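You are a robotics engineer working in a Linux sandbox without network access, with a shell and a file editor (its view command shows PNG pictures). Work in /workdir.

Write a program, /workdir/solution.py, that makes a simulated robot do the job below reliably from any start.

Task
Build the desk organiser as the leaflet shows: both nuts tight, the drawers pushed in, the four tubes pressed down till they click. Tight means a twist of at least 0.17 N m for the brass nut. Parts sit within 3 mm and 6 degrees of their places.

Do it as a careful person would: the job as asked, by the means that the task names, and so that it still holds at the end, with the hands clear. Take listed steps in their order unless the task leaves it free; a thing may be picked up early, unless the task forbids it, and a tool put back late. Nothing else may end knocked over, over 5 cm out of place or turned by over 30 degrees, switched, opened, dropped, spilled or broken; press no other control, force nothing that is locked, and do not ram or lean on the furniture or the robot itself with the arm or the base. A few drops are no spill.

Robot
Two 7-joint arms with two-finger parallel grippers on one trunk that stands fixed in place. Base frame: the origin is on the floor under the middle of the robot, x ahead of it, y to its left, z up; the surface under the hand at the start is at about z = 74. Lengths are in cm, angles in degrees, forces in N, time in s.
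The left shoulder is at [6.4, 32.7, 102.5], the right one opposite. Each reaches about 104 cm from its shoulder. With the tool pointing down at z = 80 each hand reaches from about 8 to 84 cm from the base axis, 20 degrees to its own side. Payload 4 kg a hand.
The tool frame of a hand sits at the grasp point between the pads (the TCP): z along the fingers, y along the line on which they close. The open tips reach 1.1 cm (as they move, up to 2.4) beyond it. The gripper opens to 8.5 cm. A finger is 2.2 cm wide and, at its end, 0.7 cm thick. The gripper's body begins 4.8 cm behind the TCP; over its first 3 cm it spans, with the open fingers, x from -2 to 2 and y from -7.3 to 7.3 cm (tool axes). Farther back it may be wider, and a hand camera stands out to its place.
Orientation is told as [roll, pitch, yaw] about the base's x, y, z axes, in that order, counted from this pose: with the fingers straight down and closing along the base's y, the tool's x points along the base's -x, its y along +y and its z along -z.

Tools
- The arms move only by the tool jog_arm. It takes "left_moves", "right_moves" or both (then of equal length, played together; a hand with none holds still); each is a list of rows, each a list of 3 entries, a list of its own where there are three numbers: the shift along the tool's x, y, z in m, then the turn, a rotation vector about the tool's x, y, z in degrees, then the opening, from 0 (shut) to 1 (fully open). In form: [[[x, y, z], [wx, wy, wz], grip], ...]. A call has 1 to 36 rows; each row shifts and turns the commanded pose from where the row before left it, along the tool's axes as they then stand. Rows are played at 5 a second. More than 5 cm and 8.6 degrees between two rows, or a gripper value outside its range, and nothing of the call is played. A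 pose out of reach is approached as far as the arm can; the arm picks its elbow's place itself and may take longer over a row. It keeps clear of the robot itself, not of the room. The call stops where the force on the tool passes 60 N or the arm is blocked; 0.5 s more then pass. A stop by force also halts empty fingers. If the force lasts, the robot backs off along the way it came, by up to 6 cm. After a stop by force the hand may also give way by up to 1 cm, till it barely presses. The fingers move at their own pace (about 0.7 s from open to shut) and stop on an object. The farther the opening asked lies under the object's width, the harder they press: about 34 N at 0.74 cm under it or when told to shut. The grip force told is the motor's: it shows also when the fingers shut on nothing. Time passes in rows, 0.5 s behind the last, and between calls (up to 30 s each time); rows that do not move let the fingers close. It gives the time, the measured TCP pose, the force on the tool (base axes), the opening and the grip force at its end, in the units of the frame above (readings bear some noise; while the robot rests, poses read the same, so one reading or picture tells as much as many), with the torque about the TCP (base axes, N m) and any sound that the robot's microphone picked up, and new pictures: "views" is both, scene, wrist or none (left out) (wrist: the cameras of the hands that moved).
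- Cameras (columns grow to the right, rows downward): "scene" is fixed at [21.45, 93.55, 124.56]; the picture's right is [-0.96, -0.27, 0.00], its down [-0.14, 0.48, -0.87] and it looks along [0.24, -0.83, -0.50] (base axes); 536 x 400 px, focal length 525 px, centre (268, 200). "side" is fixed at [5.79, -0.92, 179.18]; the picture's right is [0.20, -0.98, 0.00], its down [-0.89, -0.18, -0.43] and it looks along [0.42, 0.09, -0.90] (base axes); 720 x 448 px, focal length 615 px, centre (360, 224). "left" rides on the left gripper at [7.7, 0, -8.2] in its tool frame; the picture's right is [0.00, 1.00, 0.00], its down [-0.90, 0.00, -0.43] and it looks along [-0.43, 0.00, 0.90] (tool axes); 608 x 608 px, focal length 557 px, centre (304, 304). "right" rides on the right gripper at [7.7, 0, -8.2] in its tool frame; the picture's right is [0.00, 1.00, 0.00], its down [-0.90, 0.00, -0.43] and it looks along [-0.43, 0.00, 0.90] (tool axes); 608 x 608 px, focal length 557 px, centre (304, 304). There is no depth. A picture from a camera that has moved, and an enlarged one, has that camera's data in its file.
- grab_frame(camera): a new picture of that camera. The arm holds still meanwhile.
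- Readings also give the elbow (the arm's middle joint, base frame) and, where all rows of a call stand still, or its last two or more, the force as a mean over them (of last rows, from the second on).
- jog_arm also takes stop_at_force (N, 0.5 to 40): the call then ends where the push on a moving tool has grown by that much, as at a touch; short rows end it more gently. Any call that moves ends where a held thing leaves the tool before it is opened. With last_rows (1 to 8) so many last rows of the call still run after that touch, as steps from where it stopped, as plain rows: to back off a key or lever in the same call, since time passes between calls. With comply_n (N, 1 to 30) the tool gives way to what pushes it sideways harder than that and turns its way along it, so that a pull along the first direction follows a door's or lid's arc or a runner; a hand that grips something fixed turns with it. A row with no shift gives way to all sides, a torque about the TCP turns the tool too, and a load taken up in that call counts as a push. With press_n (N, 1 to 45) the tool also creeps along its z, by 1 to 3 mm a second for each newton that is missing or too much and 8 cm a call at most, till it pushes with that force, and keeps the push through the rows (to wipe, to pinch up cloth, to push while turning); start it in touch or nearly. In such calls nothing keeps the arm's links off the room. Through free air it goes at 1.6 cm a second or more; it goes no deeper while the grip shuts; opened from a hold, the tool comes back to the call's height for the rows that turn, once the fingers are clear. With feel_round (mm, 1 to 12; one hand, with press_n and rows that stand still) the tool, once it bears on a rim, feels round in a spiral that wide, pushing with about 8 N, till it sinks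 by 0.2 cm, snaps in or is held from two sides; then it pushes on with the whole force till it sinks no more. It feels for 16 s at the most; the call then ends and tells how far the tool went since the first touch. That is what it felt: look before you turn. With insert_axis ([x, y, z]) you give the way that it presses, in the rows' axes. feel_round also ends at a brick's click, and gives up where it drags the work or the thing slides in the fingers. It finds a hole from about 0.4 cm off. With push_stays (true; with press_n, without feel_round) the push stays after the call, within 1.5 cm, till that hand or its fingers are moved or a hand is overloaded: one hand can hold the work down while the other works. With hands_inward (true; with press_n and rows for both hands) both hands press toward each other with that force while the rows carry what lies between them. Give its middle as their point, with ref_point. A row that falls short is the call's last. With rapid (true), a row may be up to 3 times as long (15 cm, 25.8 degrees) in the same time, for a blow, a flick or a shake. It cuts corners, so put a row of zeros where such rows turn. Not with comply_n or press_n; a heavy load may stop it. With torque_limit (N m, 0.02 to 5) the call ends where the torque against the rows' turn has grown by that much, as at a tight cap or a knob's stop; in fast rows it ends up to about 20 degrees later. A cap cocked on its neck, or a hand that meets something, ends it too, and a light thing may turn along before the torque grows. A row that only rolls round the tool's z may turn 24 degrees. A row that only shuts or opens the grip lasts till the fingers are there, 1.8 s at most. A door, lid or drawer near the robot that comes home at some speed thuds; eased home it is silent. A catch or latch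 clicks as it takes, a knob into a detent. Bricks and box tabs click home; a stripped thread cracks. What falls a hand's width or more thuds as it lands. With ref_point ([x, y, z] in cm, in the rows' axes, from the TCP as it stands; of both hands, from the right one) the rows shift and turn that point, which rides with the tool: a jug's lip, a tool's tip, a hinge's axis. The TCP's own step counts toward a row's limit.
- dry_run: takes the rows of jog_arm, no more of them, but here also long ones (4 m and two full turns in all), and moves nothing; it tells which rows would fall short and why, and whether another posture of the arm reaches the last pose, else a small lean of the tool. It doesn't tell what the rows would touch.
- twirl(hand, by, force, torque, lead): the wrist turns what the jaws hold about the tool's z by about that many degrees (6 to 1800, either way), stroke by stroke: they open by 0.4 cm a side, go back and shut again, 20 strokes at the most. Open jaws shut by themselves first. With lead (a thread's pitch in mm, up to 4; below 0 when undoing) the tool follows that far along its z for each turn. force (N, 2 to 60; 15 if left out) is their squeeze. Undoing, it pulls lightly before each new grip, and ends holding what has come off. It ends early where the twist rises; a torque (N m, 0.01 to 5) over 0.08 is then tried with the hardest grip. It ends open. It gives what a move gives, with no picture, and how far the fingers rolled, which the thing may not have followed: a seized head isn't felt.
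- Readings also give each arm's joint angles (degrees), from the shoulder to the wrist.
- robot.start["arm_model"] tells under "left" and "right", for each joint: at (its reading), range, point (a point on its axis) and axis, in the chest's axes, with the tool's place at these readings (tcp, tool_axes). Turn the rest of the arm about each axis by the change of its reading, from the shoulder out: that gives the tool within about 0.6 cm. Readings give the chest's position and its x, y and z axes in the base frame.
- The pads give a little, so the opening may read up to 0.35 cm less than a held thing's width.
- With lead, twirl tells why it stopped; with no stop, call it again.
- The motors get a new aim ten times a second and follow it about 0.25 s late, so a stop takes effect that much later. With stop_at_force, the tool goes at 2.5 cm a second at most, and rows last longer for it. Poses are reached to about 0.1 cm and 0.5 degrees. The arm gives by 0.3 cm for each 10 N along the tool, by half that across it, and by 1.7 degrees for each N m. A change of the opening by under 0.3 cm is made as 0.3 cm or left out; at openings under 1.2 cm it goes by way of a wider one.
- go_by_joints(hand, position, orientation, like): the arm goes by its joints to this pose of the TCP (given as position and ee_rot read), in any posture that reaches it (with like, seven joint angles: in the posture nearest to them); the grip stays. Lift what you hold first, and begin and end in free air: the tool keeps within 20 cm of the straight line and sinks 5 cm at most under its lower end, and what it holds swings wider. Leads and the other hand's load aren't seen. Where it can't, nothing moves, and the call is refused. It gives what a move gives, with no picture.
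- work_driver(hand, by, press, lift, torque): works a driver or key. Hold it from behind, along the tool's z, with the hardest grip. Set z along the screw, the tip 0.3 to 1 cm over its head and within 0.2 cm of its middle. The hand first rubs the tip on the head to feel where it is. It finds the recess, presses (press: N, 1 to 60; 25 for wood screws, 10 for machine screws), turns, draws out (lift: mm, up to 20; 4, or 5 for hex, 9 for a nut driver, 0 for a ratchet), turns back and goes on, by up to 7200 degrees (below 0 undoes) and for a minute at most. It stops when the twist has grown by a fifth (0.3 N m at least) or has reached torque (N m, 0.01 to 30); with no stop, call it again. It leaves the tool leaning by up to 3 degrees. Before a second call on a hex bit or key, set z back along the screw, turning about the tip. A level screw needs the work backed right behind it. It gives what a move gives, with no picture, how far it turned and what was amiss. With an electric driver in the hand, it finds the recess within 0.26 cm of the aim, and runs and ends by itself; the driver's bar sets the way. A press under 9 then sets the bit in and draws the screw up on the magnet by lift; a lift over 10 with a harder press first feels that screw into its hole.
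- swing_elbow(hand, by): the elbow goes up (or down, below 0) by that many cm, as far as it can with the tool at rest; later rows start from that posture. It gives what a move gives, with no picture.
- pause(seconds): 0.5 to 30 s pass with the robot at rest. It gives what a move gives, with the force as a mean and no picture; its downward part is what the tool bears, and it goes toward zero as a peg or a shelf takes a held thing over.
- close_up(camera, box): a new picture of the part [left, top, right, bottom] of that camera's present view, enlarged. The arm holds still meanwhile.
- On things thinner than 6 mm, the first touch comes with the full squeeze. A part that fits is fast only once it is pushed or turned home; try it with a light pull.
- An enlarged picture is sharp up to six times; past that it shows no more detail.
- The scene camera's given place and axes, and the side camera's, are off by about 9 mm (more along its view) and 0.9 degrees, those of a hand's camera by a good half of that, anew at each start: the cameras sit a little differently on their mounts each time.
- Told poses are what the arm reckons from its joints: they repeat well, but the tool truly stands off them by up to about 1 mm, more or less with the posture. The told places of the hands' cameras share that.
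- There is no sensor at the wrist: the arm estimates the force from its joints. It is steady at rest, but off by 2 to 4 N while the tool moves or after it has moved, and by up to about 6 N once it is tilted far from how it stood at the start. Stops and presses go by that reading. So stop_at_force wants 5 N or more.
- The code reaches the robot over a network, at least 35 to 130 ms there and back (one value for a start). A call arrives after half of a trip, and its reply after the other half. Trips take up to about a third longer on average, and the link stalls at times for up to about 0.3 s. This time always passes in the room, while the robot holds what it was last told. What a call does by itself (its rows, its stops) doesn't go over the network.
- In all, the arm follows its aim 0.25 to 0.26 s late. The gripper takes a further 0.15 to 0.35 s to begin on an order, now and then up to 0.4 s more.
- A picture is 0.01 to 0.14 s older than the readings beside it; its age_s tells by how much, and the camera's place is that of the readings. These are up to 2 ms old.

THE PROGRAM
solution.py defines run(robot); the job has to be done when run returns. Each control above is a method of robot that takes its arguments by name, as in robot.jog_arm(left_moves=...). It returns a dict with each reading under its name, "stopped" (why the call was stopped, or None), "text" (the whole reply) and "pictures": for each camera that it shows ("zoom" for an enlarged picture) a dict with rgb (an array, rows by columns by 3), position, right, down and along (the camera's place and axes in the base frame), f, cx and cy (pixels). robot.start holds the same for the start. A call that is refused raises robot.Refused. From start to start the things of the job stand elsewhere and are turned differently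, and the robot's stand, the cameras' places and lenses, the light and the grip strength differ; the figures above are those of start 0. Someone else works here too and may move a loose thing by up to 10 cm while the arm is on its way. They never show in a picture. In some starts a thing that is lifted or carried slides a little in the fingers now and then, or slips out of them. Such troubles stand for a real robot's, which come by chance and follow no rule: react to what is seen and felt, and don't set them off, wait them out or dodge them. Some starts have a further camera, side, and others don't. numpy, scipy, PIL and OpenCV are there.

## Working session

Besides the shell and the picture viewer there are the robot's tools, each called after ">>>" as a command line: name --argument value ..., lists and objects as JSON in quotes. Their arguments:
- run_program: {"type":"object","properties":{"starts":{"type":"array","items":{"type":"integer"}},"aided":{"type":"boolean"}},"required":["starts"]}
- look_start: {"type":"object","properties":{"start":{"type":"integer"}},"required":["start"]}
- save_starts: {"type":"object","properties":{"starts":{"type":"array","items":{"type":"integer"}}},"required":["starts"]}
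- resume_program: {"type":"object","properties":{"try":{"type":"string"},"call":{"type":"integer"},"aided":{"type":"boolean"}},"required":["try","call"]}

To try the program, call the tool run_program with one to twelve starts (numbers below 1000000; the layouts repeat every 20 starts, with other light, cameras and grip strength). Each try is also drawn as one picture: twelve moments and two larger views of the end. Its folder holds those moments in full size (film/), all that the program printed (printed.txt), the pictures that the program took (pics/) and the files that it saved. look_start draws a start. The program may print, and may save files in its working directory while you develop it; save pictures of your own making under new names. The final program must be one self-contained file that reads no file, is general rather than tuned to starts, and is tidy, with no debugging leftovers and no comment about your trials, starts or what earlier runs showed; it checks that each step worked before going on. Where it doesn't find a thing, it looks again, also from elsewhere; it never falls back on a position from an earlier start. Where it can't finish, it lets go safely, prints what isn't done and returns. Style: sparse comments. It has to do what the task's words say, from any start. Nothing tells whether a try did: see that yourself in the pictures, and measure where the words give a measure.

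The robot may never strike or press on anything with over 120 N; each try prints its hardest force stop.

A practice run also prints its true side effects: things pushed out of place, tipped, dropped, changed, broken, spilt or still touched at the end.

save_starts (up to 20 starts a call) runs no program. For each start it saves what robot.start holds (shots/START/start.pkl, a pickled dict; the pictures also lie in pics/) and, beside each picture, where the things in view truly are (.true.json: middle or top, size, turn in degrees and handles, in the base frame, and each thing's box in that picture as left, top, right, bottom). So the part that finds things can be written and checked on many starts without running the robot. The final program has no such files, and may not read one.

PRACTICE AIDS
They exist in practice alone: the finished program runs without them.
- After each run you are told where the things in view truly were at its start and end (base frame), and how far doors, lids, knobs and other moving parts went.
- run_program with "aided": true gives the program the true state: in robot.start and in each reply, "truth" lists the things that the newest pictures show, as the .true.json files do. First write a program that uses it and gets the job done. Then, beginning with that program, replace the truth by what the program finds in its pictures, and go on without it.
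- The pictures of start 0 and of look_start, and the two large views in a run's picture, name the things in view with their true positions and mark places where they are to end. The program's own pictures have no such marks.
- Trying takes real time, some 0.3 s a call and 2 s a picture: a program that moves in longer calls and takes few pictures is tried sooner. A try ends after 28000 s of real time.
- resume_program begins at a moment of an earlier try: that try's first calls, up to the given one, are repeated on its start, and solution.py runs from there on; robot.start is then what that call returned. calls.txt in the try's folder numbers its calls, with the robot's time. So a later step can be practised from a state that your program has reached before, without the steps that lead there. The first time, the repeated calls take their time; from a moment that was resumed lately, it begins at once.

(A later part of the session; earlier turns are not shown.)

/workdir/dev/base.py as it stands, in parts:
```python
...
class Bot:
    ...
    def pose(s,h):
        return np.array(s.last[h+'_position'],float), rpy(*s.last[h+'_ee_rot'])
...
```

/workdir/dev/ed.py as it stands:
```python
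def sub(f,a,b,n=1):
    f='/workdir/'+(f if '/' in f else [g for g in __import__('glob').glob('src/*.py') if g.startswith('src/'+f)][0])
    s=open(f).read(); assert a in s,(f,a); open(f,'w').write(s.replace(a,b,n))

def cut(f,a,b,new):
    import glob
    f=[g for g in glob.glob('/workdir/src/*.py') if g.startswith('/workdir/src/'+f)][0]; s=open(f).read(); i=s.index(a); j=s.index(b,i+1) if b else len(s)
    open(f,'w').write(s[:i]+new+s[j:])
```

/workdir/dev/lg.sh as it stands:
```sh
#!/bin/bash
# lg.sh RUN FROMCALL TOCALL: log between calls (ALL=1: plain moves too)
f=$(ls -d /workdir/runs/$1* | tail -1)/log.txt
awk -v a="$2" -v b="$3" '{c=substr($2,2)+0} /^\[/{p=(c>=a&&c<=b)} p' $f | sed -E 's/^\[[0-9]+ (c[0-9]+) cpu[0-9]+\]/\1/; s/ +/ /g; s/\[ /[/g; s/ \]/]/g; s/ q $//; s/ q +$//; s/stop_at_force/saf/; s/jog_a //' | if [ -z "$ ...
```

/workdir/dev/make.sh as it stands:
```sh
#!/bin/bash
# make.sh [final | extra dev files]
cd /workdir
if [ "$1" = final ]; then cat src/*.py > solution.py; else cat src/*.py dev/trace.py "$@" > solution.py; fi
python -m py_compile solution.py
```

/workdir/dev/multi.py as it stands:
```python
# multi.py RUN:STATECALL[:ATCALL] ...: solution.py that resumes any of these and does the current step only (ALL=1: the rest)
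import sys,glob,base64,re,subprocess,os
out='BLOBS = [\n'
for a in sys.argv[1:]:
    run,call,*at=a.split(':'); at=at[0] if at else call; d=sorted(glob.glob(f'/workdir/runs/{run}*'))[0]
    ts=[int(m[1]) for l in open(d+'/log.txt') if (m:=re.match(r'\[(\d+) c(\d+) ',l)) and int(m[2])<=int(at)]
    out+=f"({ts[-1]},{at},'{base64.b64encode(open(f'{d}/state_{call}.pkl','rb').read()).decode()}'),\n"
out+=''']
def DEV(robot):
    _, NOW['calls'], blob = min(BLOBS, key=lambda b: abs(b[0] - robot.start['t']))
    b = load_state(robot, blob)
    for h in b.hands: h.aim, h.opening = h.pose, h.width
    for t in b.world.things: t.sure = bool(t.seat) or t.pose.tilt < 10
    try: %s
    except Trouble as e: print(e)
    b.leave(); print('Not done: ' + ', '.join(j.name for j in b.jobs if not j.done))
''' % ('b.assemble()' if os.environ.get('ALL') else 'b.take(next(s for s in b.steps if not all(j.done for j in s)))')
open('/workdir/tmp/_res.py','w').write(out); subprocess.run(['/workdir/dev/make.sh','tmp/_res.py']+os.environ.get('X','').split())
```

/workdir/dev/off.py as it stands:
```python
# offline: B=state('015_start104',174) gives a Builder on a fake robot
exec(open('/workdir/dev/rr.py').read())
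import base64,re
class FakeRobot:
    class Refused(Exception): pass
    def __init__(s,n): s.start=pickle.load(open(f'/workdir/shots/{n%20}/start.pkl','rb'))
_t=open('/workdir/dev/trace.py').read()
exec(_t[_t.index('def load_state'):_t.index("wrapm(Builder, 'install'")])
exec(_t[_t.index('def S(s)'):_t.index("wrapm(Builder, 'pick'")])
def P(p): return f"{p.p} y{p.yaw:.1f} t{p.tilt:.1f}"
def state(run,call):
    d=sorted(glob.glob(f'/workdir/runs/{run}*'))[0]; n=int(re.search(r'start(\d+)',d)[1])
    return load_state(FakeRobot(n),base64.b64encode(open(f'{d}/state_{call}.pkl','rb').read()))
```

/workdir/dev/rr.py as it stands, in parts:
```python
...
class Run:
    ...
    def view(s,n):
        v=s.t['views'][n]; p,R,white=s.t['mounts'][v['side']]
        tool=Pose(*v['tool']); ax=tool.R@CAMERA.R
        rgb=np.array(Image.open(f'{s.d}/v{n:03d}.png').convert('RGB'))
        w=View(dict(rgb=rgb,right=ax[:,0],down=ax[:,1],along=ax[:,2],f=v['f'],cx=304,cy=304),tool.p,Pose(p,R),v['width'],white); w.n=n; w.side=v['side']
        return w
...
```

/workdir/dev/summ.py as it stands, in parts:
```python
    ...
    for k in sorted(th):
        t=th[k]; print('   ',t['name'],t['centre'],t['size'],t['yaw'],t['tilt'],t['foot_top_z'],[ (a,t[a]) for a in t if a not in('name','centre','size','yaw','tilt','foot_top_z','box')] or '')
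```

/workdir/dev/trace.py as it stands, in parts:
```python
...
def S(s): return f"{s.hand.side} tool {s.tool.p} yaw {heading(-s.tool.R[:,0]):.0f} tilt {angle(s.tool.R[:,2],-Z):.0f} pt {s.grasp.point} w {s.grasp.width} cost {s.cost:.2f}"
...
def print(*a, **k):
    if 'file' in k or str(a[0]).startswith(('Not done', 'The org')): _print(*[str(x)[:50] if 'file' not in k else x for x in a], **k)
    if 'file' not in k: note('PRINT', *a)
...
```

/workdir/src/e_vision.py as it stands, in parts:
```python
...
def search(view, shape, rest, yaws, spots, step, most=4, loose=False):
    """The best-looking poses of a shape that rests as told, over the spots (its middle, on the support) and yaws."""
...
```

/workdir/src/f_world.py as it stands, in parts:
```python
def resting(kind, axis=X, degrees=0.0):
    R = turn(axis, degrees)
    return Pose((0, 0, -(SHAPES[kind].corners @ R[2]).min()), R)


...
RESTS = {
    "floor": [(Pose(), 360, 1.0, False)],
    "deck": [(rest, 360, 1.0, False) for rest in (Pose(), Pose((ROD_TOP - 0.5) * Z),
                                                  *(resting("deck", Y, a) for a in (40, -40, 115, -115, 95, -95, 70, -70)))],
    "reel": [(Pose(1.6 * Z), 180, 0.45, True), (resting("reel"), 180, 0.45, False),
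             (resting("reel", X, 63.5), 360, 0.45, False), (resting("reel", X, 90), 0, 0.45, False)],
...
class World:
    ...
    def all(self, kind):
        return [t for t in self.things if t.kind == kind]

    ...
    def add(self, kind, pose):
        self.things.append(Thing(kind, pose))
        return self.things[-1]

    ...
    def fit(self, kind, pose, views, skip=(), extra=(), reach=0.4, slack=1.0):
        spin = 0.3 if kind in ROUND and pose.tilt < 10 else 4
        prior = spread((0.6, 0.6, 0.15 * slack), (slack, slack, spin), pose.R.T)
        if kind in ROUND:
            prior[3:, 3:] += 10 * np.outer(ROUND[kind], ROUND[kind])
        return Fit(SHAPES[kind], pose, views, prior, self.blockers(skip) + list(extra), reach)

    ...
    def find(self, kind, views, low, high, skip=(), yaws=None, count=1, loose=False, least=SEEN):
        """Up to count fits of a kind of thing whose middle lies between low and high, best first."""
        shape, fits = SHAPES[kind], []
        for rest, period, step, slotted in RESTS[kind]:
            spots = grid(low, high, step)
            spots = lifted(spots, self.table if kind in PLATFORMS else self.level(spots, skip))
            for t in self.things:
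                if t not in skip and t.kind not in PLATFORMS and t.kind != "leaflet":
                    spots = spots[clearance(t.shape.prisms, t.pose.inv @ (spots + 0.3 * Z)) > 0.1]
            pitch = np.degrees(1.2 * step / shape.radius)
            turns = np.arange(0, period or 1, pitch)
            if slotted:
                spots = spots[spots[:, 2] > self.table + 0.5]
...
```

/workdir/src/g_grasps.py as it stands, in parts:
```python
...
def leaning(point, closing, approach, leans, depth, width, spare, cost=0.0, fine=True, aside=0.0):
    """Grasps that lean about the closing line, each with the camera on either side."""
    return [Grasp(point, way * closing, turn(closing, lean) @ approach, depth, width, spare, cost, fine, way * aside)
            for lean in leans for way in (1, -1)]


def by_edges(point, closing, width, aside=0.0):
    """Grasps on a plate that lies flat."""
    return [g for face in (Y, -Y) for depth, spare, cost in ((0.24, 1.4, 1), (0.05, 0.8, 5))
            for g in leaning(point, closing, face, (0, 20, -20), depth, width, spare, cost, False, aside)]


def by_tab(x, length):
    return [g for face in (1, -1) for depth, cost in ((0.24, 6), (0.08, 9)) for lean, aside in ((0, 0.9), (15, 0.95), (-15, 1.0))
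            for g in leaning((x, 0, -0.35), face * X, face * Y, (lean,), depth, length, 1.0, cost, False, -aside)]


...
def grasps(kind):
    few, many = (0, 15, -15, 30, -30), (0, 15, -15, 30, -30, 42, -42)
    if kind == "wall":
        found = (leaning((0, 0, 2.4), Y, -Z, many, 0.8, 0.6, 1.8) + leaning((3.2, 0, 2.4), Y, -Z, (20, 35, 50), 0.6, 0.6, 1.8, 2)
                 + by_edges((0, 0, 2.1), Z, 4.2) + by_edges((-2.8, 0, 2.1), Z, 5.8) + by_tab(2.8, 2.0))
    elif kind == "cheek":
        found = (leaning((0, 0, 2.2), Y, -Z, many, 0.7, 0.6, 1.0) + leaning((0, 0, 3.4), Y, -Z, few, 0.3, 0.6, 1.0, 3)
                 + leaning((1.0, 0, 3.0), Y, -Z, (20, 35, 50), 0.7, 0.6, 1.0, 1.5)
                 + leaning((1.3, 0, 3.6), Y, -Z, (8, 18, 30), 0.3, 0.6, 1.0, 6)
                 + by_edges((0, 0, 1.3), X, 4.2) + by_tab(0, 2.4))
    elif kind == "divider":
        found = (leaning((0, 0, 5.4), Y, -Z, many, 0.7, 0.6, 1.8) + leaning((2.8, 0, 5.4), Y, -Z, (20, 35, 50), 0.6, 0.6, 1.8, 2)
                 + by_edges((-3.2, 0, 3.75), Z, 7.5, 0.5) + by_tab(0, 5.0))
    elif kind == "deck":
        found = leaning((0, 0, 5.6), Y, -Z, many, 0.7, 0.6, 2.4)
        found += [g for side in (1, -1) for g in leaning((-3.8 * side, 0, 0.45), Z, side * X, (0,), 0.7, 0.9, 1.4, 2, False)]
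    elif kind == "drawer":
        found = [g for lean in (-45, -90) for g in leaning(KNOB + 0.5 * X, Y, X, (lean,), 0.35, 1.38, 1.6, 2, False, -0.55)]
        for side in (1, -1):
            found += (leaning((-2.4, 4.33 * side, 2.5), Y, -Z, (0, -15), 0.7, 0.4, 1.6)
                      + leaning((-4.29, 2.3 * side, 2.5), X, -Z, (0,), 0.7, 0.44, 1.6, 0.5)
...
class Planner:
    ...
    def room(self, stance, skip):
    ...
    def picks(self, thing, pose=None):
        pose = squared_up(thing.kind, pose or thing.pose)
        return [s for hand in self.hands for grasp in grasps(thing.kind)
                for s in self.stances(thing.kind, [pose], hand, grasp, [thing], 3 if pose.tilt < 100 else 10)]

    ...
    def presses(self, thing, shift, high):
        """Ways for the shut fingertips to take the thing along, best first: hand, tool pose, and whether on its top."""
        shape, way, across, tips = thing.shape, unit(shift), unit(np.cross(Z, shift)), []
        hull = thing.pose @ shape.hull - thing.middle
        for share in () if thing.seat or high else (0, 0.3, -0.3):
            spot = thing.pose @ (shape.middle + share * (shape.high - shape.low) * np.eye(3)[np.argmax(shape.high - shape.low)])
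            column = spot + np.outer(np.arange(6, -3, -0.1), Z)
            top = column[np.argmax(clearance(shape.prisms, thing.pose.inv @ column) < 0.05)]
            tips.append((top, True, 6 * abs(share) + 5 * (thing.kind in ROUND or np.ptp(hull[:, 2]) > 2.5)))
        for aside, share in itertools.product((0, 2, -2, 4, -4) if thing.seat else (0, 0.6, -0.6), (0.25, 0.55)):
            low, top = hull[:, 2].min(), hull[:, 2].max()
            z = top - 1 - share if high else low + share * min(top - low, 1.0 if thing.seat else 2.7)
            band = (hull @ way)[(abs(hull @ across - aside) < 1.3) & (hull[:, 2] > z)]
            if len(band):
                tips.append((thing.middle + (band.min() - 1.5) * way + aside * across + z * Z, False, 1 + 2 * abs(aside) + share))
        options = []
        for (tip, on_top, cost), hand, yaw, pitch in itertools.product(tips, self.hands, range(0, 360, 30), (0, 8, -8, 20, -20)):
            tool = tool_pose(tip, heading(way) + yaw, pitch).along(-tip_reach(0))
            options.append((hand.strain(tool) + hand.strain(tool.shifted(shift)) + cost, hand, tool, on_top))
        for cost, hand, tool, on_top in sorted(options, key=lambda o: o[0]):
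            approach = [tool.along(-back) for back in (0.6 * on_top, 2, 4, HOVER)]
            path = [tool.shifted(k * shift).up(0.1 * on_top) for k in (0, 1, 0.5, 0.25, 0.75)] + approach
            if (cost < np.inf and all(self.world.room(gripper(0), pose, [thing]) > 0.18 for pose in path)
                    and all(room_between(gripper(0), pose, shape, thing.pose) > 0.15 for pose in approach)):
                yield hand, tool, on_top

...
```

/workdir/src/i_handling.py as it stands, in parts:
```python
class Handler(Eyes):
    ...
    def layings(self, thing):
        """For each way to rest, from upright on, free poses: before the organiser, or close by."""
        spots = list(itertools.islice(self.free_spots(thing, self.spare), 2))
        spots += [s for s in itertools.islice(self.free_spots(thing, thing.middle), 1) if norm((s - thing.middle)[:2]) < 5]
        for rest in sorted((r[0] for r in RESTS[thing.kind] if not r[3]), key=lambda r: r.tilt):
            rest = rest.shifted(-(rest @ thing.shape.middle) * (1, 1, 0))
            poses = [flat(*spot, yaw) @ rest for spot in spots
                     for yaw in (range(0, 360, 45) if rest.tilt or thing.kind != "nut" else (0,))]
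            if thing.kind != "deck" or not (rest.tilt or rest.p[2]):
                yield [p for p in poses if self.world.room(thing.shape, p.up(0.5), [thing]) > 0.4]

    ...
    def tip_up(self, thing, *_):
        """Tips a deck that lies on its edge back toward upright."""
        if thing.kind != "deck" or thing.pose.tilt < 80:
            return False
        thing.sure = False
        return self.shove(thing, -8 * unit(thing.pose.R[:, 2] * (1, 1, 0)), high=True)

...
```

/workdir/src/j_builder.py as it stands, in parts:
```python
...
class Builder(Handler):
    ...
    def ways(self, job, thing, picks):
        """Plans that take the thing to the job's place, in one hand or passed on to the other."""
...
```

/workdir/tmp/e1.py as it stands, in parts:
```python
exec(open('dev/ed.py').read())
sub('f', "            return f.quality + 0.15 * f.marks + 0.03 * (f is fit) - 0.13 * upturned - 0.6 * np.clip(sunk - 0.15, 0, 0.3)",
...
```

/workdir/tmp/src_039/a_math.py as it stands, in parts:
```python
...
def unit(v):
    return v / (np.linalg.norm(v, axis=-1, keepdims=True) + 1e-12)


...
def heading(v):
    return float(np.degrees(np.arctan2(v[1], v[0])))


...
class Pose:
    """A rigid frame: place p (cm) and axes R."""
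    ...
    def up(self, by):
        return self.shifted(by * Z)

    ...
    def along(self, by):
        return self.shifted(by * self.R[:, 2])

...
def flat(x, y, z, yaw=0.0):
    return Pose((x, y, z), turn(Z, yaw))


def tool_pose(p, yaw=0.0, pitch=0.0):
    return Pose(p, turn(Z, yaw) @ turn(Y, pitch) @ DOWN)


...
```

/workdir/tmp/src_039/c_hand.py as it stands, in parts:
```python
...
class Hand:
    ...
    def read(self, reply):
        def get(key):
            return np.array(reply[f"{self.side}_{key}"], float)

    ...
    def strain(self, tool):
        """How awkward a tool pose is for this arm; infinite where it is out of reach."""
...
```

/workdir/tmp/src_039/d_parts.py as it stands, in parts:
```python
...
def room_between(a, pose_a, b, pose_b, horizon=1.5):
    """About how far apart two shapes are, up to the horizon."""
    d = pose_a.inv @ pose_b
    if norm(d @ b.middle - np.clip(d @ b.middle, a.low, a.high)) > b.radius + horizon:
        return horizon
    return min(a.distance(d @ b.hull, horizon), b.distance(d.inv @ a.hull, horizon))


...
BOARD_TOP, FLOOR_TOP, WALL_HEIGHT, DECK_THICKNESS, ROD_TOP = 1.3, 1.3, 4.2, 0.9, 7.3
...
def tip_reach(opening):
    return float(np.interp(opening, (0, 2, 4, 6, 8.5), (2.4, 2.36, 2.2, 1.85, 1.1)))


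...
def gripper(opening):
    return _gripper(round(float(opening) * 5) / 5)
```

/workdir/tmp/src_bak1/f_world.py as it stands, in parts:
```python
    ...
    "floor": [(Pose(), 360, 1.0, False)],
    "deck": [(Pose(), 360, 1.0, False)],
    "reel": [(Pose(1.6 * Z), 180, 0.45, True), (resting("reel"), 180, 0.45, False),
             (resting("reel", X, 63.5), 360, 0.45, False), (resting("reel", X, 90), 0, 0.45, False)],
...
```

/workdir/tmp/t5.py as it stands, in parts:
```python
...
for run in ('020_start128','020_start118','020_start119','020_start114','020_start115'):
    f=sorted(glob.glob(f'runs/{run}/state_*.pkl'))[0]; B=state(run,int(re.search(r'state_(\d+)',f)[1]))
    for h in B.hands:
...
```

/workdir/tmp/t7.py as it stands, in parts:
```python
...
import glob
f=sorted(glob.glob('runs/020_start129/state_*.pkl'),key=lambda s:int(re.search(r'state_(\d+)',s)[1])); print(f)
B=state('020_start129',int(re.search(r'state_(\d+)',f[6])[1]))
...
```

```bash
cd /workdir && W=170 dev/lg.sh 042_start1014 270 400 | grep -v "pause\|base organ" | head -40; python - <<'E'
exec(open('dev/off.py').read())
B=state('041_start1014',252)
print(P(B.world.all('leaflet')[0].pose), P(B.floor.pose))
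E
```

```text
c270 === JOB deck
c270 PICK deck left tool [45.02 10.95 81.34] yaw -0 tilt 0 pt [0. 0. 5.6] w 0.6 cost 0.00
c274 FIT 0 refit deck [0] [45.04 10.94 74.05] y0.6 t0.0 q0.00 s0.01 c0.02 n541 d[0.02 -0. -0. -0. -0. 0.69]
c274 find deck nothing
c282 FIT 1 find deck [1, 2] [58.69 11.29 73.22] y-2.1 t11.6 q0.75 s0.76 c0.96 n276 
c293 find deck nothing
c300 FIT 2 find deck [6, 7] [69.39 11.81 79.06] y-3.7 t65.0 q0.81 s0.81 c0.99 n980 
c311 FIT 3 find deck [8, 9, 10] [68.59 11.88 79.44] y176.0 t115.5 q0.96 s0.97 c0.99 n806 
c311 PRINT deck: the deck is not where it was
c313 DRAG lift False [69. 12. 79.] 115
c313 PRINT deck: no way to hold the deck was found
c313 === JOB deck
c320 FIT 4 find deck [11, 12] [68.59 11.87 79.41] y176.2 t115.5 q0.98 s0.98 c0.99 n542 
c331 FIT 5 find deck [13, 14, 15] [68.62 11.89 79.41] y176.2 t115.5 q0.97 s0.98 c0.99 n854 
c331 DRAG lift False [69. 12. 79.] 115
c331 PRINT deck: no way to hold the deck was found
c346 go_by r 0 [39.29 -26.73 108.07] [0. 5.1 45.1] F [-1.4 -2. 3.] w 8.51 0.0 q [-5 8 -21 92 5 85 -151] 
c349 FIT 6 find divider [16, 17, 18, 19] [62.18 31.76 75.44] y0.4 t0.2 q0.90 s0.91 c0.97 n441 
c349 FIT 7 find reel [16, 17, 18, 19] [49.72 33.67 76.99] y-0.2 t0.2 q0.79 s0.95 c0.76 n259 
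c349 FIT 8 find drawer [16, 17, 18, 19] [46.22 -11.07 75.32] y-106.5 t0.5 q0.91 s0.91 c0.93 n673 
c349 FIT 9 find drawer [16, 17, 18, 19] [46.71 -27.79 75.31] y24.6 t0.3 q0.89 s0.89 c0.93 n856 
c349 FIT 10 find cheek [16, 17, 18, 19] [50.62 47.17 75.39] y0.3 t0.2 q0.94 s0.94 c0.95 n396 
c349 FIT 11 find cheek [16, 17, 18, 19] [50.65 42.66 75.41] y0.4 t0.1 q0.93 s0.93 c0.96 n493 
c349 FIT 12 find blue [16, 17, 18, 19] [63.83 -8.59 75.3] y-0.0 t0.3 q0.83 s0.84 c0.96 n317 
c349 FIT 13 find pink [16, 17, 18, 19] [64. -19.87 75.32] y-0.0 t0.3 q0.85 s0.86 c0.96 n317 
c349 FIT 14 find green [16, 17, 18, 19] [64.09 -25.5 75.34] y0.0 t0.5 q0.76 s0.80 c0.86 n269 
c349 FIT 15 find yellow [16, 17, 18, 19] [63.91 -14.23 75.29] y-0.0 t0.3 q0.92 s0.93 c0.94 n269 
c349 FIT 16 find nut [16, 17, 18, 19] [52.89 38.98 75.37] y0.0 t0.1 q0.81 s0.82 c0.93 n305 
c349 FIT 17 find nut [16, 17, 18, 19] [43.27 50.79 75.35] y84.5 t90.0 q0.57 s0.79 c0.66 n266 
c349 === JOB deck
c359 FIT 18 find deck [20, 21] [68.6 11.86 79.45] y176.0 t115.5 q0.97 s0.98 c0.99 n542 
c370 FIT 19 find deck [22, 23, 24] [68.62 11.88 79.43] y176.1 t115.5 q0.98 s0.98 c0.99 n854 
c370 DRAG lift False [69. 12. 79.] 115
c370 PRINT deck: no way to hold the deck was found
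c370 === JOB deck
c377 FIT 20 find deck [25, 26] [68.61 11.88 79.45] y176.1 t115.5 q0.98 s0.99 c0.99 n542 
c388 FIT 21 find deck [27, 28, 29] [68.63 11.88 79.41] y176.1 t115.5 q0.97 s0.98 c0.99 n854 
c388 DRAG lift False [69. 12. 79.] 115
c388 PRINT deck: no way to hold the deck was found
c388 PRINT a part cannot be got at
[75.58 15.26 74.05] y-8.0 t0.0 [59.88 11.35 74.06] y-1.4 t0.0
```

```bash
cd /workdir && cat > tmp/t1.py <<'E'
exec(open('dev/off.py').read())
B=state('041_start1014',252); R=Run('042_start1014')
f=[f for f in R.t['fits']][3]
print(f.keys() if hasattr(f,'keys') else type(f))
d=B.deck; d.pose=R.fit(3).pose if False else Pose(f['p'],f['R']) if 'p' in f else f['pose']
print(P(d.pose)); h=d.pose@d.shape.hull; print(h.min(0),h.max(0))
shift=-8*unit(d.pose.R[:,2]*(1,1,0)); print(shift)
way=unit(shift); hull=h-d.middle; across=unit(np.cross(Z,shift))
for aside in (0,8,-8,11,-11):
  z=hull[:,2].max()-1.25
  band=(hull@way)[(abs(hull@across-aside)<1.3)&(hull[:,2]>z)]
  tip=d.middle+(band.min()-1.5)*way+aside*across+z*Z
  out=[]
  for hand in B.hands:
    for yaw in range(0,360,30):
      for pitch in (0,8,-8,20,-20,30,-30):
        tool=tool_pose(tip,heading(way)+yaw,pitch).along(-tip_reach(0))
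        c=hand.strain(tool)
        if c<np.inf: out.append((round(min(B.world.room(gripper(0),tool.along(-b),[d]) for b in (0,2,4,6.5)),2),round(min(room_between(gripper(0),tool.along(-b),d.shape,d.pose) for b in (0,2,4,6.5)),2),hand.side,yaw,pitch,round(c,1)))
  print(aside,tip,sorted(out,key=lambda o:-min(o[:2]))[:5])
E
python tmp/t1.py
```

```text
dict_keys(['tag', 'kind', 'pose', 'views', 'cams', 'q', 'before', 'members', 'blockers'])Traceback (most recent call last):
  File "/workdir/tmp/t1.py", line 6, in <module>
    print(P(d.pose)); h=d.pose@d.shape.hull; print(h.min(0),h.max(0))
          ~^^^^^^^^
  File "<string>", line 10, in P
AttributeError: 'tuple' object has no attribute 'p'
```

```bash
cd /workdir && sed -i "s/^d=B.deck.*/d=B.deck; d.pose=Pose(*f['pose'])/; /^print(f.keys/d" tmp/t1.py && python tmp/t1.py
```

```text
[68.59 11.88 79.44] y176.0 t115.5
[65.35 -1.79 74.05] [76.54 25.5  84.41]
[-7.98  0.54  0.  ]
0 [72.99 11.58 83.16] [(0.61, 0.12, 'left', 180, 0, np.float64(1.3)), (0.16, 0.08, 'left', 270, 0, np.float64(1.7)), (0.73, 0.06, 'left', 210, 0, np.float64(1.4)), (0.61, 0.05, 'left', 150, 0, np.float64(1.4)), (1.5, 0.03, 'left', 180, -8, np.float64(0.1))]
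8 [72.45  3.6  83.16] [(1.5, 0.03, 'left', 180, -8, np.float64(0.5)), (1.49, -0.07, 'left', 210, -8, np.float64(1.2)), (1.49, -0.07, 'right', 210, -8, np.float64(2.0)), (1.47, -0.09, 'left', 150, -8, np.float64(0.5)), (1.49, -0.13, 'left', 0, 20, np.float64(1.3))]
-8 [73.53 19.57 83.16] [(1.12, 0.12, 'left', 180, 0, np.float64(0.6)), (0.71, 0.08, 'left', 270, 0, np.float64(1.0)), (1.12, 0.07, 'left', 210, 0, np.float64(0.6)), (0.57, 0.05, 'left', 90, 0, np.float64(1.1)), (1.17, 0.05, 'left', 150, 0, np.float64(0.7))]
11 [72.24  0.61 83.16] [(1.41, 0.04, 'left', 180, -8, np.float64(1.0)), (1.41, 0.04, 'right', 180, -8, np.float64(1.4)), (1.29, -0.07, 'left', 210, -8, np.float64(1.9)), (1.29, -0.07, 'right', 210, -8, np.float64(1.1)), (1.26, -0.09, 'left', 150, -8, np.float64(0.9))]
-11 [73.74 22.56 83.16] [(1.12, 0.12, 'left', 180, 0, np.float64(0.5)), (0.92, 0.08, 'left', 270, 0, np.float64(0.9)), (1.49, 0.07, 'left', 210, 0, np.float64(0.5)), (0.77, 0.05, 'left', 90, 0, np.float64(1.0)), (1.22, 0.04, 'left', 150, 0, np.float64(0.6))]
```

```bash
cd /workdir && python - <<'E'
exec(open('dev/ed.py').read())
sub('g','''                tips.append((thing.middle + (band.min() - 1.5) * way + aside * across + z * Z, False, 1 + 2 * abs(aside) + share))''',
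'''                behind = (band.min() - 1.5 - 0.8 * high) * way
                tips.append((thing.middle + behind + aside * across + z * Z, False, 1 + 2 * abs(aside) + share))''')
sub('i','-8 * unit(thing.pose.R[:, 2] * (1, 1, 0))','-9 * unit(thing.pose.R[:, 2] * (1, 1, 0))')
E
python dev/multi.py 041_start1014:252:270 2>&1 | tail -3
```

```text
(no output)
```

>>> resume_program --try "runs/041_start1014" --call 270 --aided true

```text
start 1014: the program ran to its end; ended at 856 s after 116 calls; force stops 0; side effects: none; picture: runs/043_start1014/film.png
truly, at the start (base frame, cm): organiser floor middle [59.0, 11.3, 77.6], turned -91.0 degrees; handled deck middle [45.0, 11.0, 77.9], turned -90.0 degrees; side wall middle [62.1, 47.3, 77.4], turned -89.0 degrees; side wall middle [62.1, 42.8, 77.4], turned -89.0 degrees; side wall middle [62.2, 38.3, 77.4], turned -89.0 degrees; little drawer middle [46.5, -10.4, 77.2], turned 164.0 degrees; little drawer middle [46.2, -28.1, 77.2], turned -65.0 degrees; forked cheek middle [50.6, 47.2, 77.1], turned -89.0 degrees; forked cheek middle [50.6, 42.7, 77.1], turned -89.0 degrees; tape reel middle [49.7, 33.7, 76.9], turned -89.0 degrees; note divider middle [62.2, 31.8, 78.6], turned -89.0 degrees; brass nut middle [52.9, 39.0, 76.0], turned -29.0 degrees; brass nut middle [43.3, 51.5, 75.2], turned -6.0 degrees; pencil tube middle [64.1, -19.8, 79.4], turned 91.0 degrees; pencil tube middle [63.8, -8.6, 79.4], turned 91.0 degrees; pencil tube middle [64.0, -14.2, 77.9], turned 91.0 degrees
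truly, at the end (base frame, cm): organiser floor middle [59.0, 11.4, 77.6], turned -91.0 degrees; handled deck middle [59.8, 11.4, 83.4], turned -91.0 degrees; side wall middle [60.0, 21.4, 77.4], turned 89.0 degrees; side wall middle [59.8, 11.3, 77.4], turned -91.0 degrees; side wall middle [59.6, 1.4, 77.4], turned -91.0 degrees; little drawer middle [46.5, -10.4, 77.2], turned 164.0 degrees; little drawer middle [46.2, -28.1, 77.2], turned -65.0 degrees; forked cheek middle [50.6, 47.2, 77.1], turned -89.0 degrees; forked cheek middle [50.6, 42.7, 77.1], turned -89.0 degrees; tape reel middle [49.7, 33.7, 76.9], turned -89.0 degrees; note divider middle [62.2, 31.8, 78.6], turned -89.0 degrees; brass nut middle [52.9, 39.0, 76.0], turned -29.0 degrees; brass nut middle [43.3, 51.5, 75.2], turned -6.0 degrees; pencil tube middle [64.1, -19.8, 79.4], turned 91.0 degrees; pencil tube middle [63.8, -8.6, 79.4], turned 91.0 degrees; pencil tube middle [64.0, -14.2, 77.9], turned 91.0 degrees
Not done: left nut, right nut, left drawer, right
```

```bash
cd /workdir && W=170 dev/lg.sh 043_start1014 311 500 | grep -v "pause\|base organ" | head -50
```

```text
c313 FIT 7 find deck [7, 8] [65.58 12.07 78.52] y-1.6 t54.5 q0.99 s0.99 c0.99 n1273 
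c324 FIT 8 find deck [9, 10, 11] [65.57 12.07 78.54] y-1.5 t54.5 q0.99 s0.99 c0.99 n1953 
c324 PICK deck left tool [70.07 11.96 83.48] yaw -1 tilt 2 pt [0. 0. 5.6] w 0.6 cost 0.45
c328 FIT 9 refit deck [12] [65.58 12.12 78.58] y-1.4 t54.5 q0.98 s0.99 c0.98 n444 d[-0.02 0.05 0.03 -0. 0.03 0.06]
c330 FIT 10 refit deck [12, 13] [65.58 12.12 78.55] y-1.4 t54.5 q0.97 s0.98 c0.98 n801 d[0.03 0. -0.01 0.01 -0. 0.]
c332 ! l 6 {'saf': 8} [70.1 11.97 83.46] [-0.1 -2.2 -1.4] F [-0.7 -0.4 0.7] w 1.39 0.1
c334 SETDOWN left tool [46.31 10.92 83.48] yaw -1 tilt 2 pt [0. 0. 5.6] w 0.6 cost 0.01
c337 FIT 11 held deck [14] [41.77 11.06 81.63] y-1.3 t54.8 q0.96 s0.97 c0.96 n247 d[0. 0.01 0.02 0.1 -0.09 0.06]
c337 in tool [0.02 -0. 1.64] [-0.08 0.07 -0.] [0.97, 0.97, 0.97, 0.61, 0.62]
c338 ! l 11 {'saf': 7} [46.23 10.96 83.44] [0. -1.9 -1.4] F [0.1 1.3 -1.2] w 0.59 38.5 q [-1 45 -49 102 44 53 114] 
c340 DRAG lift True [66. 12. 79.] 54
c347 FIT 12 find deck [15, 16] [39.22 11.06 74.06] y-1.6 t0.1 q0.97 s0.98 c0.99 n1143 
c357 FIT 13 find deck [17, 18, 19] [39.24 11.05 74.05] y-1.6 t0.1 q0.95 s0.95 c0.99 n1923 
c357 PICK deck left tool [39.23 11.06 81.34] yaw -2 tilt 0 pt [0. 0. 5.6] w 0.6 cost 0.00
c361 FIT 14 refit deck [20] [39.24 11.08 74.05] y-1.6 t0.0 q0.94 s0.95 c0.98 n535 d[0. 0.03 0. 0.07 0.08 0.01]
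c363 FIT 15 refit deck [20, 21] [39.25 11.08 74.05] y-1.6 t0.0 q0.95 s0.96 c0.98 n976 d[0.01 -0. 0. -0. -0. 0.01]
c365 ! l 6 {'saf': 8} [39.27 11.12 81.31] [0. 0.1 -1.7] F [-0.1 0.9 0.2] w 3.04 0.1
c367 PLACE left tool [59.83 11.27 86.84] yaw -1 tilt 0 pt [0. 0. 5.6] w 0.6 cost 0.00
c370 FIT 16 held deck [22] [63.87 11.32 85.54] y-1.3 t0.0 q0.97 s0.98 c0.97 n323 d[0.02 0.01 -0.01 0. -0.02 -0.05]
c370 in tool [0.01 0. 1.67] [0.03 -0.1 0.] [0.98, 0.98, 0.98, 0.5, 0.98]
c370 goal [59.85 11.3 86.84]
c375 FIT 19 held deck [23] [59.89 11.34 82.63] y-1.2 t0.2 q0.98 s0.99 c0.98 n492 d[0.01 -0. -0. -0.01 0.33 0.01]
c375 in tool [-0.03 0. 1.67] [0.04 0.23 -0.01] [0.99, 0.99, 0.49, 0.57, 0.39]
c379 ! l 13 {'saf': 14} [59.8 11.32 86.84] [0. 0. -1.5] F [0.5 0.7 2.3] w 0.59 38.5 q [-6 66 -75 70 63 85 122] 
c382 FIT 21 fit deck [24] [59.83 11.31 79.57] y-1.4 t0.1 q0.98 s0.99 c0.98 n520 d[-0. 0. 0. -0.01 0.08 -0.01]
c382 off deck [-0. 0. 0.] [-0.01 0.08 -0.01]
c386 PRINT Not done: left nut, right nut, left drawer, right drawer, green tube, yellow tube, blue tube, pink tube, inner cheek, outer cheek, divider, reel
c386 END
```

```bash
cd /workdir && python - <<'E'
exec(open('dev/ed.py').read())
sub('f','''    "deck": [(rest, 360, 1.0, False) for rest in (Pose(), Pose((ROD_TOP - 0.5) * Z),
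                                                  *(resting("deck", Y, a) for a in (40, -40, 115, -115, 95, -95, 70, -70)))],
''','''    "deck": [(Pose(), 360, 1.0, False)],
''')
sub('f','''KIT = {''','''# How they may also stand after a fall.
ODD_RESTS = {
    "deck": [Pose((ROD_TOP - 0.5) * Z), *(resting("deck", Y, a) for a in (40, -40, 115, -115, 95, -95, 70, -70))],
    **{kind: [resting(kind, Y, a) for a in leans]
       for kind, leans in (("wall", (0, 90)), ("cheek", (0, 180, 85)), ("divider", (0, 180, 90)))},
}
KIT = {''')
sub('f','''        for rest, period, step, slotted in RESTS[kind]:
            spots = grid''','''        odd = [(rest, 360, RESTS[kind][-1][2], False) for rest in ODD_RESTS.get(kind, ()) if loose]
        for rest, period, step, slotted in RESTS[kind] + odd:
            spots = grid''')
sub('i','''            if thing.kind != "deck" or not (rest.tilt or rest.p[2]):
                yield [p for p in poses if self.world.room(thing.shape, p.up(0.5), [thing]) > 0.4]''',
'''            yield [p for p in poses if self.world.room(thing.shape, p.up(0.5), [thing]) > 0.4]''')
sub('g','''                 + by_edges((0, 0, 1.3), X, 4.2) + by_tab(0, 2.4))''',
'''                 + leaning((0.8, 0, 0.3), Y, -Z, (130, 150), 0.4, 0.6, 1.0, 3, False)
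                 + by_edges((0, 0, 1.3), X, 4.2) + by_tab(0, 2.4))''')
sub('g','''                 + by_edges((-3.2, 0, 3.75), Z, 7.5, 0.5) + by_tab(0, 5.0))''',
'''                 + leaning((3.0, 0, 1.0), Y, -Z, (130, 150), 0.6, 0.6, 1.8, 3, False)
                 + by_edges((-3.2, 0, 3.75), Z, 7.5, 0.5) + by_tab(0, 5.0))''')
E
dev/make.sh; cat > tmp/t1.py <<'E'
exec(open('dev/off.py').read())
import time
print([ (np.round(g.tool.R[:,2],2).tolist(), g.point.tolist()) for g in grasps('divider') if g.point[2] in (1.0,5.4) and g.point[0]>0][::2])
for run,ids,spot in (('041_start1022',(129,130),(48.5,1.2)),('041_start1026',(264,265),(34.8,-7.6))):
    R=Run(run)
    calls=sorted(int(re.search(r'state_(\d+)',f)[1]) for f in glob.glob(f'runs/{run}/state_*.pkl'))
    B=state(run,calls[-1])
    vs=R.t['views']
    ids=[i for i,v in enumerate(vs) if any(t['name']=='note divider' and t['foot_top_z'][0]<74.1 and t['foot_top_z'][1]>82 for t in v['truth'] or [])][:2]
    B.world.things=[t for t in B.world.things if t.kind!='divider']
    t0=time.time()
    fits=B.world.find('divider',[R.view(i) for i in ids],np.array(spot)-16,np.array(spot)+16,loose=True,least=0.38)
    print(run,ids,[(P(f.pose),round(f.quality,2)) for f in fits],round(time.time()-t0,1))
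job=[j for j in B.jobs if j.kind=='divider'][0]
for kind in ('divider','cheek'):
  job=[j for j in B.jobs if j.kind==kind][-1]
  B.world.things=[t for t in B.world.things if t.kind!='divider' and t is not job.thing]
  for a in (0,90,180):
    for yaw in (0,60,130):
        t=B.world.add(kind,flat(*B.spare[:2],B.world.table,yaw)@resting(kind,Y,a)); t0=time.time()
        w=next(B.ways(job,t,B.planner.picks(t)),None)
        print(kind,a,yaw,w and (S(w[0]),bool(w[2])),round(time.time()-t0,1)); B.world.things.remove(t)
E
python tmp/t1.py
```

```text
[([-0.34, 0.0, -0.94], [2.8, 0.0, 5.4]), ([-0.57, 0.0, -0.82], [2.8, 0.0, 5.4]), ([-0.77, 0.0, -0.64], [2.8, 0.0, 5.4]), ([-0.77, 0.0, 0.64], [3.0, 0.0, 1.0]), ([-0.5, 0.0, 0.87], [3.0, 0.0, 1.0])]
041_start1022 [108, 109] [('[48.54  1.16 74.54] y1.2 t0.1', 0.98)] 7.0
041_start1026 [146, 147] [('[39.52 -1.29 81.46] y30.0 t179.9', 0.98)] 6.1
divider 0 0 ('right tool [35.04 -7.56 81.87] yaw -0 tilt 0 pt [0.  0.  5.4] w 0.6 cost 0.00', False) 2.5
divider 0 60 ('right tool [35.04 -7.56 81.87] yaw 60 tilt 0 pt [0.  0.  5.4] w 0.6 cost 0.23', False) 4.6
divider 0 130 ('right tool [35.04 -7.56 81.87] yaw -50 tilt 0 pt [0.  0.  5.4] w 0.6 cost 0.16', False) 5.2
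divider 90 0 ('left tool [34.89 -7.56 83.16] yaw 0 tilt 40 pt [3. 0. 1.] w 0.6 cost 4.96', True) 1.8
divider 90 60 ('left tool [38.37 -1.8  79.92] yaw 60 tilt 48 pt [0.  0.  5.4] w 0.6 cost 2.88', False) 6.4
divider 90 130 ('right tool [30.83 -2.54 82.96] yaw -50 tilt 40 pt [2.8 0.  5.4] w 0.6 cost 4.01', True) 1.2
divider 180 0 ('left tool [31.15 -7.56 82.03] yaw -0 tilt 30 pt [3. 0. 1.] w 0.6 cost 4.14', True) 1.2
divider 180 60 ('right tool [36.99 -4.19 82.03] yaw 60 tilt 30 pt [3. 0. 1.] w 0.6 cost 4.26', True) 1.1
divider 180 130 ('right tool [32.54 -4.58 82.03] yaw -50 tilt 30 pt [3. 0. 1.] w 0.6 cost 4.20', True) 1.1
cheek 0 0 ('right tool [35.04 -7.56 78.67] yaw -0 tilt 0 pt [0.  0.  2.2] w 0.6 cost 0.00', False) 2.5
cheek 0 60 ('right tool [35.04 -7.56 78.67] yaw 60 tilt 0 pt [0.  0.  2.2] w 0.6 cost 0.23', False) 4.4
cheek 0 130 ('right tool [35.04 -7.56 78.67] yaw -50 tilt 0 pt [0.  0.  2.2] w 0.6 cost 0.16', False) 5.0
cheek 90 0 None 1.4
cheek 90 60 ('left tool [36.77 -4.57 77.32] yaw 60 tilt 48 pt [0.  0.  2.2] w 0.6 cost 2.91', False) 4.5
cheek 90 130 ('right tool [32.41 -4.43 78.48] yaw 130 tilt 40 pt [1. 0. 3.] w 0.6 cost 3.95', False) 0.7
cheek 180 0 ('right tool [36.83 -7.56 79.81] yaw 0 tilt 30 pt [0.8 0.  0.3] w 0.6 cost 4.06', True) 1.9
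cheek 180 60 ('right tool [35.94 -6.01 79.81] yaw 60 tilt 30 pt [0.8 0.  0.3] w 0.6 cost 4.26', True) 1.8
cheek 180 130 ('right tool [33.89 -6.19 79.81] yaw -50 tilt 30 pt [0.8 0.  0.3] w 0.6 cost 4.20', True) 1.9
```

```bash
cd /workdir && for r in 1022 1026; do ls runs/041_start$r | grep state_ | sed 's/[^0-9]//g' | sort -n | tail -3 | xargs; grep -n "JOB\|no loose" runs/041_start$r/log.txt | tail -12 | head -5 | cut -c1-100; done
```

```text
521 545 565
518:[1107 c399 cpu128] === JOB green tube
549:[1138 c420 cpu131] === JOB yellow tube
580:[1171 c441 cpu132] === JOB blue tube
648:[1247 c495 cpu137] === JOB pink tube
686:[1287 c521 cpu140] === JOB inner cheek
740 762 780
870:[1841 c715 cpu208] === JOB pink tube
905:[1890 c740 cpu210] === JOB inner cheek
936:[1927 c762 cpu213] === JOB outer cheek
964:[1952 c780 cpu215] === JOB divider
1055:[2198 c884 cpu272] PRINT divider: no loose divider is to be seen
```

```bash
cd /workdir && W=140 dev/lg.sh 041_start1022 565 640 | grep "PRINT\|HARN\|SETD\|JOB\|PICK" | head -14; echo; W=140 dev/lg.sh 041_start1026 780 850 | grep "PRINT\|HARN\|SETD\|JOB\|PICK" | head
```

```text
c565 === JOB divider
c565 PICK divider left tool [66.69 21.65 82.28] yaw 3 tilt 15 pt [0. 0. 5.4] w 0.6 cost 0.26
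c577 HARNESS drop divider 16 of 16 [66.13 -7.4 90.11]
c579 PRINT divider: the divider is not made out in the fingers
c585 PRINT divider: the divider is not made out in the fingers
c591 PRINT divider: the divider is not made out in the fingers
c598 PRINT divider: the divider is not made out in the fingers
c601 SETDOWN left tool [49.55 0.99 81.82] yaw 1 tilt 15 pt [0. 0. 5.4] w 0.6 cost 0.27

c780 === JOB divider
c780 PICK divider right tool [51.42 12.54 82.38] yaw -0 tilt 0 pt [0. 0. 5.4] w 0.6 cost 0.13
c794 HARNESS drop divider 6 of 16 [51.4 -12.43 99.27]
c795 PRINT divider: the divider slipped out of the fingers
```

```bash
cd /workdir && python dev/multi.py 041_start1022:565:605 041_start1026:780:797 2>&1 | tail -3
```

```text
(no output)
```

>>> resume_program --try "runs/041_start1022" --call 605 --aided true

```text
start 1022: the program ran to its end; ended at 1812 s after 162 calls; force stops 0; side effects: none; picture: runs/044_start1022/film.png
truly, at the start (base frame, cm): organiser floor middle [65.6, 1.0, 77.6], turned -90.0 degrees; handled deck middle [50.0, 1.0, 77.9], turned -90.0 degrees; side wall middle [66.3, 37.2, 77.4], turned -87.0 degrees; side wall middle [66.5, 32.7, 77.4], turned -87.0 degrees; side wall middle [66.8, 28.3, 77.4], turned -87.0 degrees; little drawer middle [55.2, -22.9, 77.2], turned -86.0 degrees; little drawer middle [52.4, -38.3, 77.2], turned 106.0 degrees; forked cheek middle [54.8, 36.7, 77.1], turned -87.0 degrees; forked cheek middle [55.1, 32.2, 77.1], turned -87.0 degrees; tape reel middle [54.5, 23.1, 76.9], turned -87.0 degrees; note divider middle [67.1, 21.8, 78.6], turned -87.0 degrees; brass nut middle [48.8, 37.0, 76.0], turned 84.0 degrees; brass nut middle [47.7, 29.3, 76.0], turned 93.0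 degrees; pencil tube middle [70.4, -30.8, 79.4], turned 94.0 degrees; pencil tube middle [69.7, -19.6, 79.4], turned 94.0 degrees; pencil tube middle [70.1, -25.2, 77.9], turned 94.0 degrees
truly, at the end (base frame, cm): organiser floor middle [65.6, 0.9, 77.6], turned -90.0 degrees; handled deck middle [66.5, 0.9, 83.4], turned -89.0 degrees; side wall middle [66.4, 10.9, 77.4], turned -90.0 degrees; side wall middle [66.5, 0.9, 77.4], turned -90.0 degrees; side wall middle [66.6, -9.1, 77.4], turned -90.0 degrees; little drawer middle [65.3, 6.0, 77.2], turned -90.0 degrees; little drawer middle [65.4, -4.1, 77.2], turned -90.0 degrees; forked cheek middle [66.6, -4.7, 82.2], turned -89.0 degrees; forked cheek middle [66.5, -1.9, 82.2], turned -90.0 degrees; tape reel middle [54.5, 23.1, 76.9], turned -87.0 degrees; note divider middle [66.6, -7.3, 83.7], turned -89.0 degrees; brass nut middle [68.6, -11.0, 81.1], turned 130.0 degrees; brass nut middle [68.4, 12.8, 81.1], turned 45.0 degrees; pencil tube middle [69.2, 8.6, 84.5], turned 145.0 degrees; pencil tube middle [69.2, 3.9, 84.5], turned 119.0 degrees; pencil tube middle [63.8, 8.6, 83.0], turned 65.0 degrees
Not done: reel
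```

>>> resume_program --try "runs/041_start1026" --call 797 --aided true

```text
start 1026: the program ran to its end; ended at 2159 s after 87 calls; force stops 0; side effects: none; picture: runs/045_start1026/film.png
truly, at the start (base frame, cm): organiser floor middle [51.4, -8.5, 77.6], turned -97.0 degrees; handled deck middle [34.9, -7.5, 77.9], turned -90.0 degrees; side wall middle [51.5, 28.0, 77.4], turned -90.0 degrees; side wall middle [51.5, 23.5, 77.4], turned -90.0 degrees; side wall middle [51.5, 19.0, 77.4], turned -90.0 degrees; little drawer middle [42.2, -31.8, 77.2], turned 100.0 degrees; little drawer middle [37.2, -47.5, 77.2], turned 19.0 degrees; forked cheek middle [40.0, 28.0, 77.1], turned -90.0 degrees; forked cheek middle [40.0, 23.5, 77.1], turned -90.0 degrees; tape reel middle [39.0, 14.5, 76.9], turned -90.0 degrees; note divider middle [51.5, 12.5, 78.6], turned -90.0 degrees; brass nut middle [35.1, 30.1, 76.0], turned 9.0 degrees; brass nut middle [50.4, 32.2, 75.3], turned -179.0 degrees; pencil tube middle [54.0, -40.3, 79.4], turned 90.0 degrees; pencil tube middle [54.0, -29.1, 79.4], turned 90.0 degrees; pencil tube middle [52.7, -52.8, 75.5], turned 89.0 degrees
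truly, at the end (base frame, cm): organiser floor middle [51.4, -8.4, 77.6], turned -97.0 degrees; handled deck middle [52.3, -8.5, 83.4], turned -97.0 degrees; side wall middle [53.5, 1.4, 77.4], turned 83.0 degrees; side wall middle [52.3, -8.5, 77.4], turned -97.0 degrees; side wall middle [51.1, -18.4, 77.4], turned -97.0 degrees; little drawer middle [51.7, -3.4, 77.2], turned -97.0 degrees; little drawer middle [50.6, -13.3, 77.2], turned -97.0 degrees; forked cheek middle [51.7, -14.0, 82.2], turned -97.0 degrees; forked cheek middle [52.0, -11.3, 82.2], turned -97.0 degrees; tape reel middle [39.0, 14.5, 76.9], turned -90.0 degrees; note divider middle [51.4, -16.6, 83.7], turned 83.0 degrees; brass nut middle [55.7, 3.0, 81.1], turned -169.0 degrees; brass nut middle [52.9, -20.6, 81.1], turned -75.0 degrees; pencil tube middle [55.9, -1.2, 84.5], turned 113.0 degrees; pencil tube middle [55.3, -5.8, 84.5], turned 114.0 degrees; pencil tube middle [50.5, -0.5, 83.0], turned 120.0 degrees
Not done: reel
```

```bash
cd /workdir && for r in 044_start1022 045_start1026; do W=150 dev/lg.sh $r 0 2000 | grep "PRINT\|HARN\|SETD\|JOB\|PICK\|find\|off \|DRAG\|PASS" | head -24; echo; done
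```

```text
c605 === JOB divider
c605 PICK divider left tool [66.69 21.65 82.28] yaw 3 tilt 15 pt [0. 0. 5.4] w 0.6 cost 0.26
c609 find divider nothing
c617 FIT 1 find divider [1, 2] [66.05 8.08 86.77] y-53.5 t71.7 q0.46 s0.60 c0.72 n133 
c628 find divider nothing
c635 FIT 2 find divider [6, 7] [48.55 -0.01 73.94] y1.1 t86.8 q0.92 s0.94 c0.89 n464 
c649 FIT 3 find divider [8, 9, 10] [48.57 0.06 74.35] y1.2 t90.6 q0.85 s0.86 c0.89 n798 
c649 PRINT divider: the divider is not where it was
c652 PICK divider right tool [45.46 -3.77 75.78] yaw 1 tilt 19 pt [-3.2 0. 3.75] w 7.5 cost 8.02
c659 FIT 7 find divider [12] [48.58 0.11 74.28] y1.2 t90.2 q0.72 s0.73 c0.97 n247 
c663 PASS right tool [52.53 -0.97 92.47] yaw 170 tilt 48 pt [-3.2 0. 3.75] w 7.5 cost 0.00 -> left tool [50.5 3.57 93.59] yaw -13 tilt 48 pt [0. 0. 5.
c686 PRINT divider: the divider slipped out of the fingers
c700 FIT 10 find divider [17, 18] [54.62 13.2 74.96] y6.3 t89.1 q0.83 s0.88 c0.86 n496 
c715 FIT 11 find divider [19, 20, 21] [54.62 13.12 74.92] y6.0 t89.2 q0.85 s0.87 c0.88 n731 
c715 PICK divider left tool [51.66 9.05 75.96] yaw 6 tilt 28 pt [-3.2 0. 3.75] w 7.5 cost 7.84
c725 PASS left tool [47.47 2.94 92.47] yaw -10 tilt 48 pt [-3.2 0. 3.75] w 7.5 cost 0.00 -> right tool [49.5 -1.61 93.59] yaw 167 tilt 48 pt [0. 0. 5.
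c763 off divider [0.11 -0. -0.22] [-0.14 0.24 0.06]
c767 PRINT Not done: reel

c797 === JOB divider
c797 PICK divider right tool [51.42 12.54 82.38] yaw -0 tilt 0 pt [0. 0. 5.4] w 0.6 cost 0.13
c801 find divider nothing
c813 FIT 1 find divider [1, 2] [39.37 -1.17 81.59] y30.4 t179.9 q0.93 s0.95 c0.96 n295 
c827 FIT 2 find divider [3, 4, 5] [39.56 -1.28 81.56] y-149.9 t179.7 q0.93 s0.93 c0.97 n832 
c827 PRINT divider: the divider is not where it was
c829 PICK divider left tool [36.18 -3.24 82.09] yaw 30 tilt 30 pt [3. 0. 1.] w 0.6 cost 4.17
c842 PASS left tool [40. -2.53 95.27] yaw 90 tilt 54 pt [3. 0. 1.] w 0.6 cost 0.00 -> right tool [40. -9.4 91.76] yaw -90 tilt 54 pt [0. 0. 5.4] w 0.6
c878 off divider [0.09 -0.01 -0.02] [-0.05 -0.05 -0.07]
c884 PRINT Not done: reel
```

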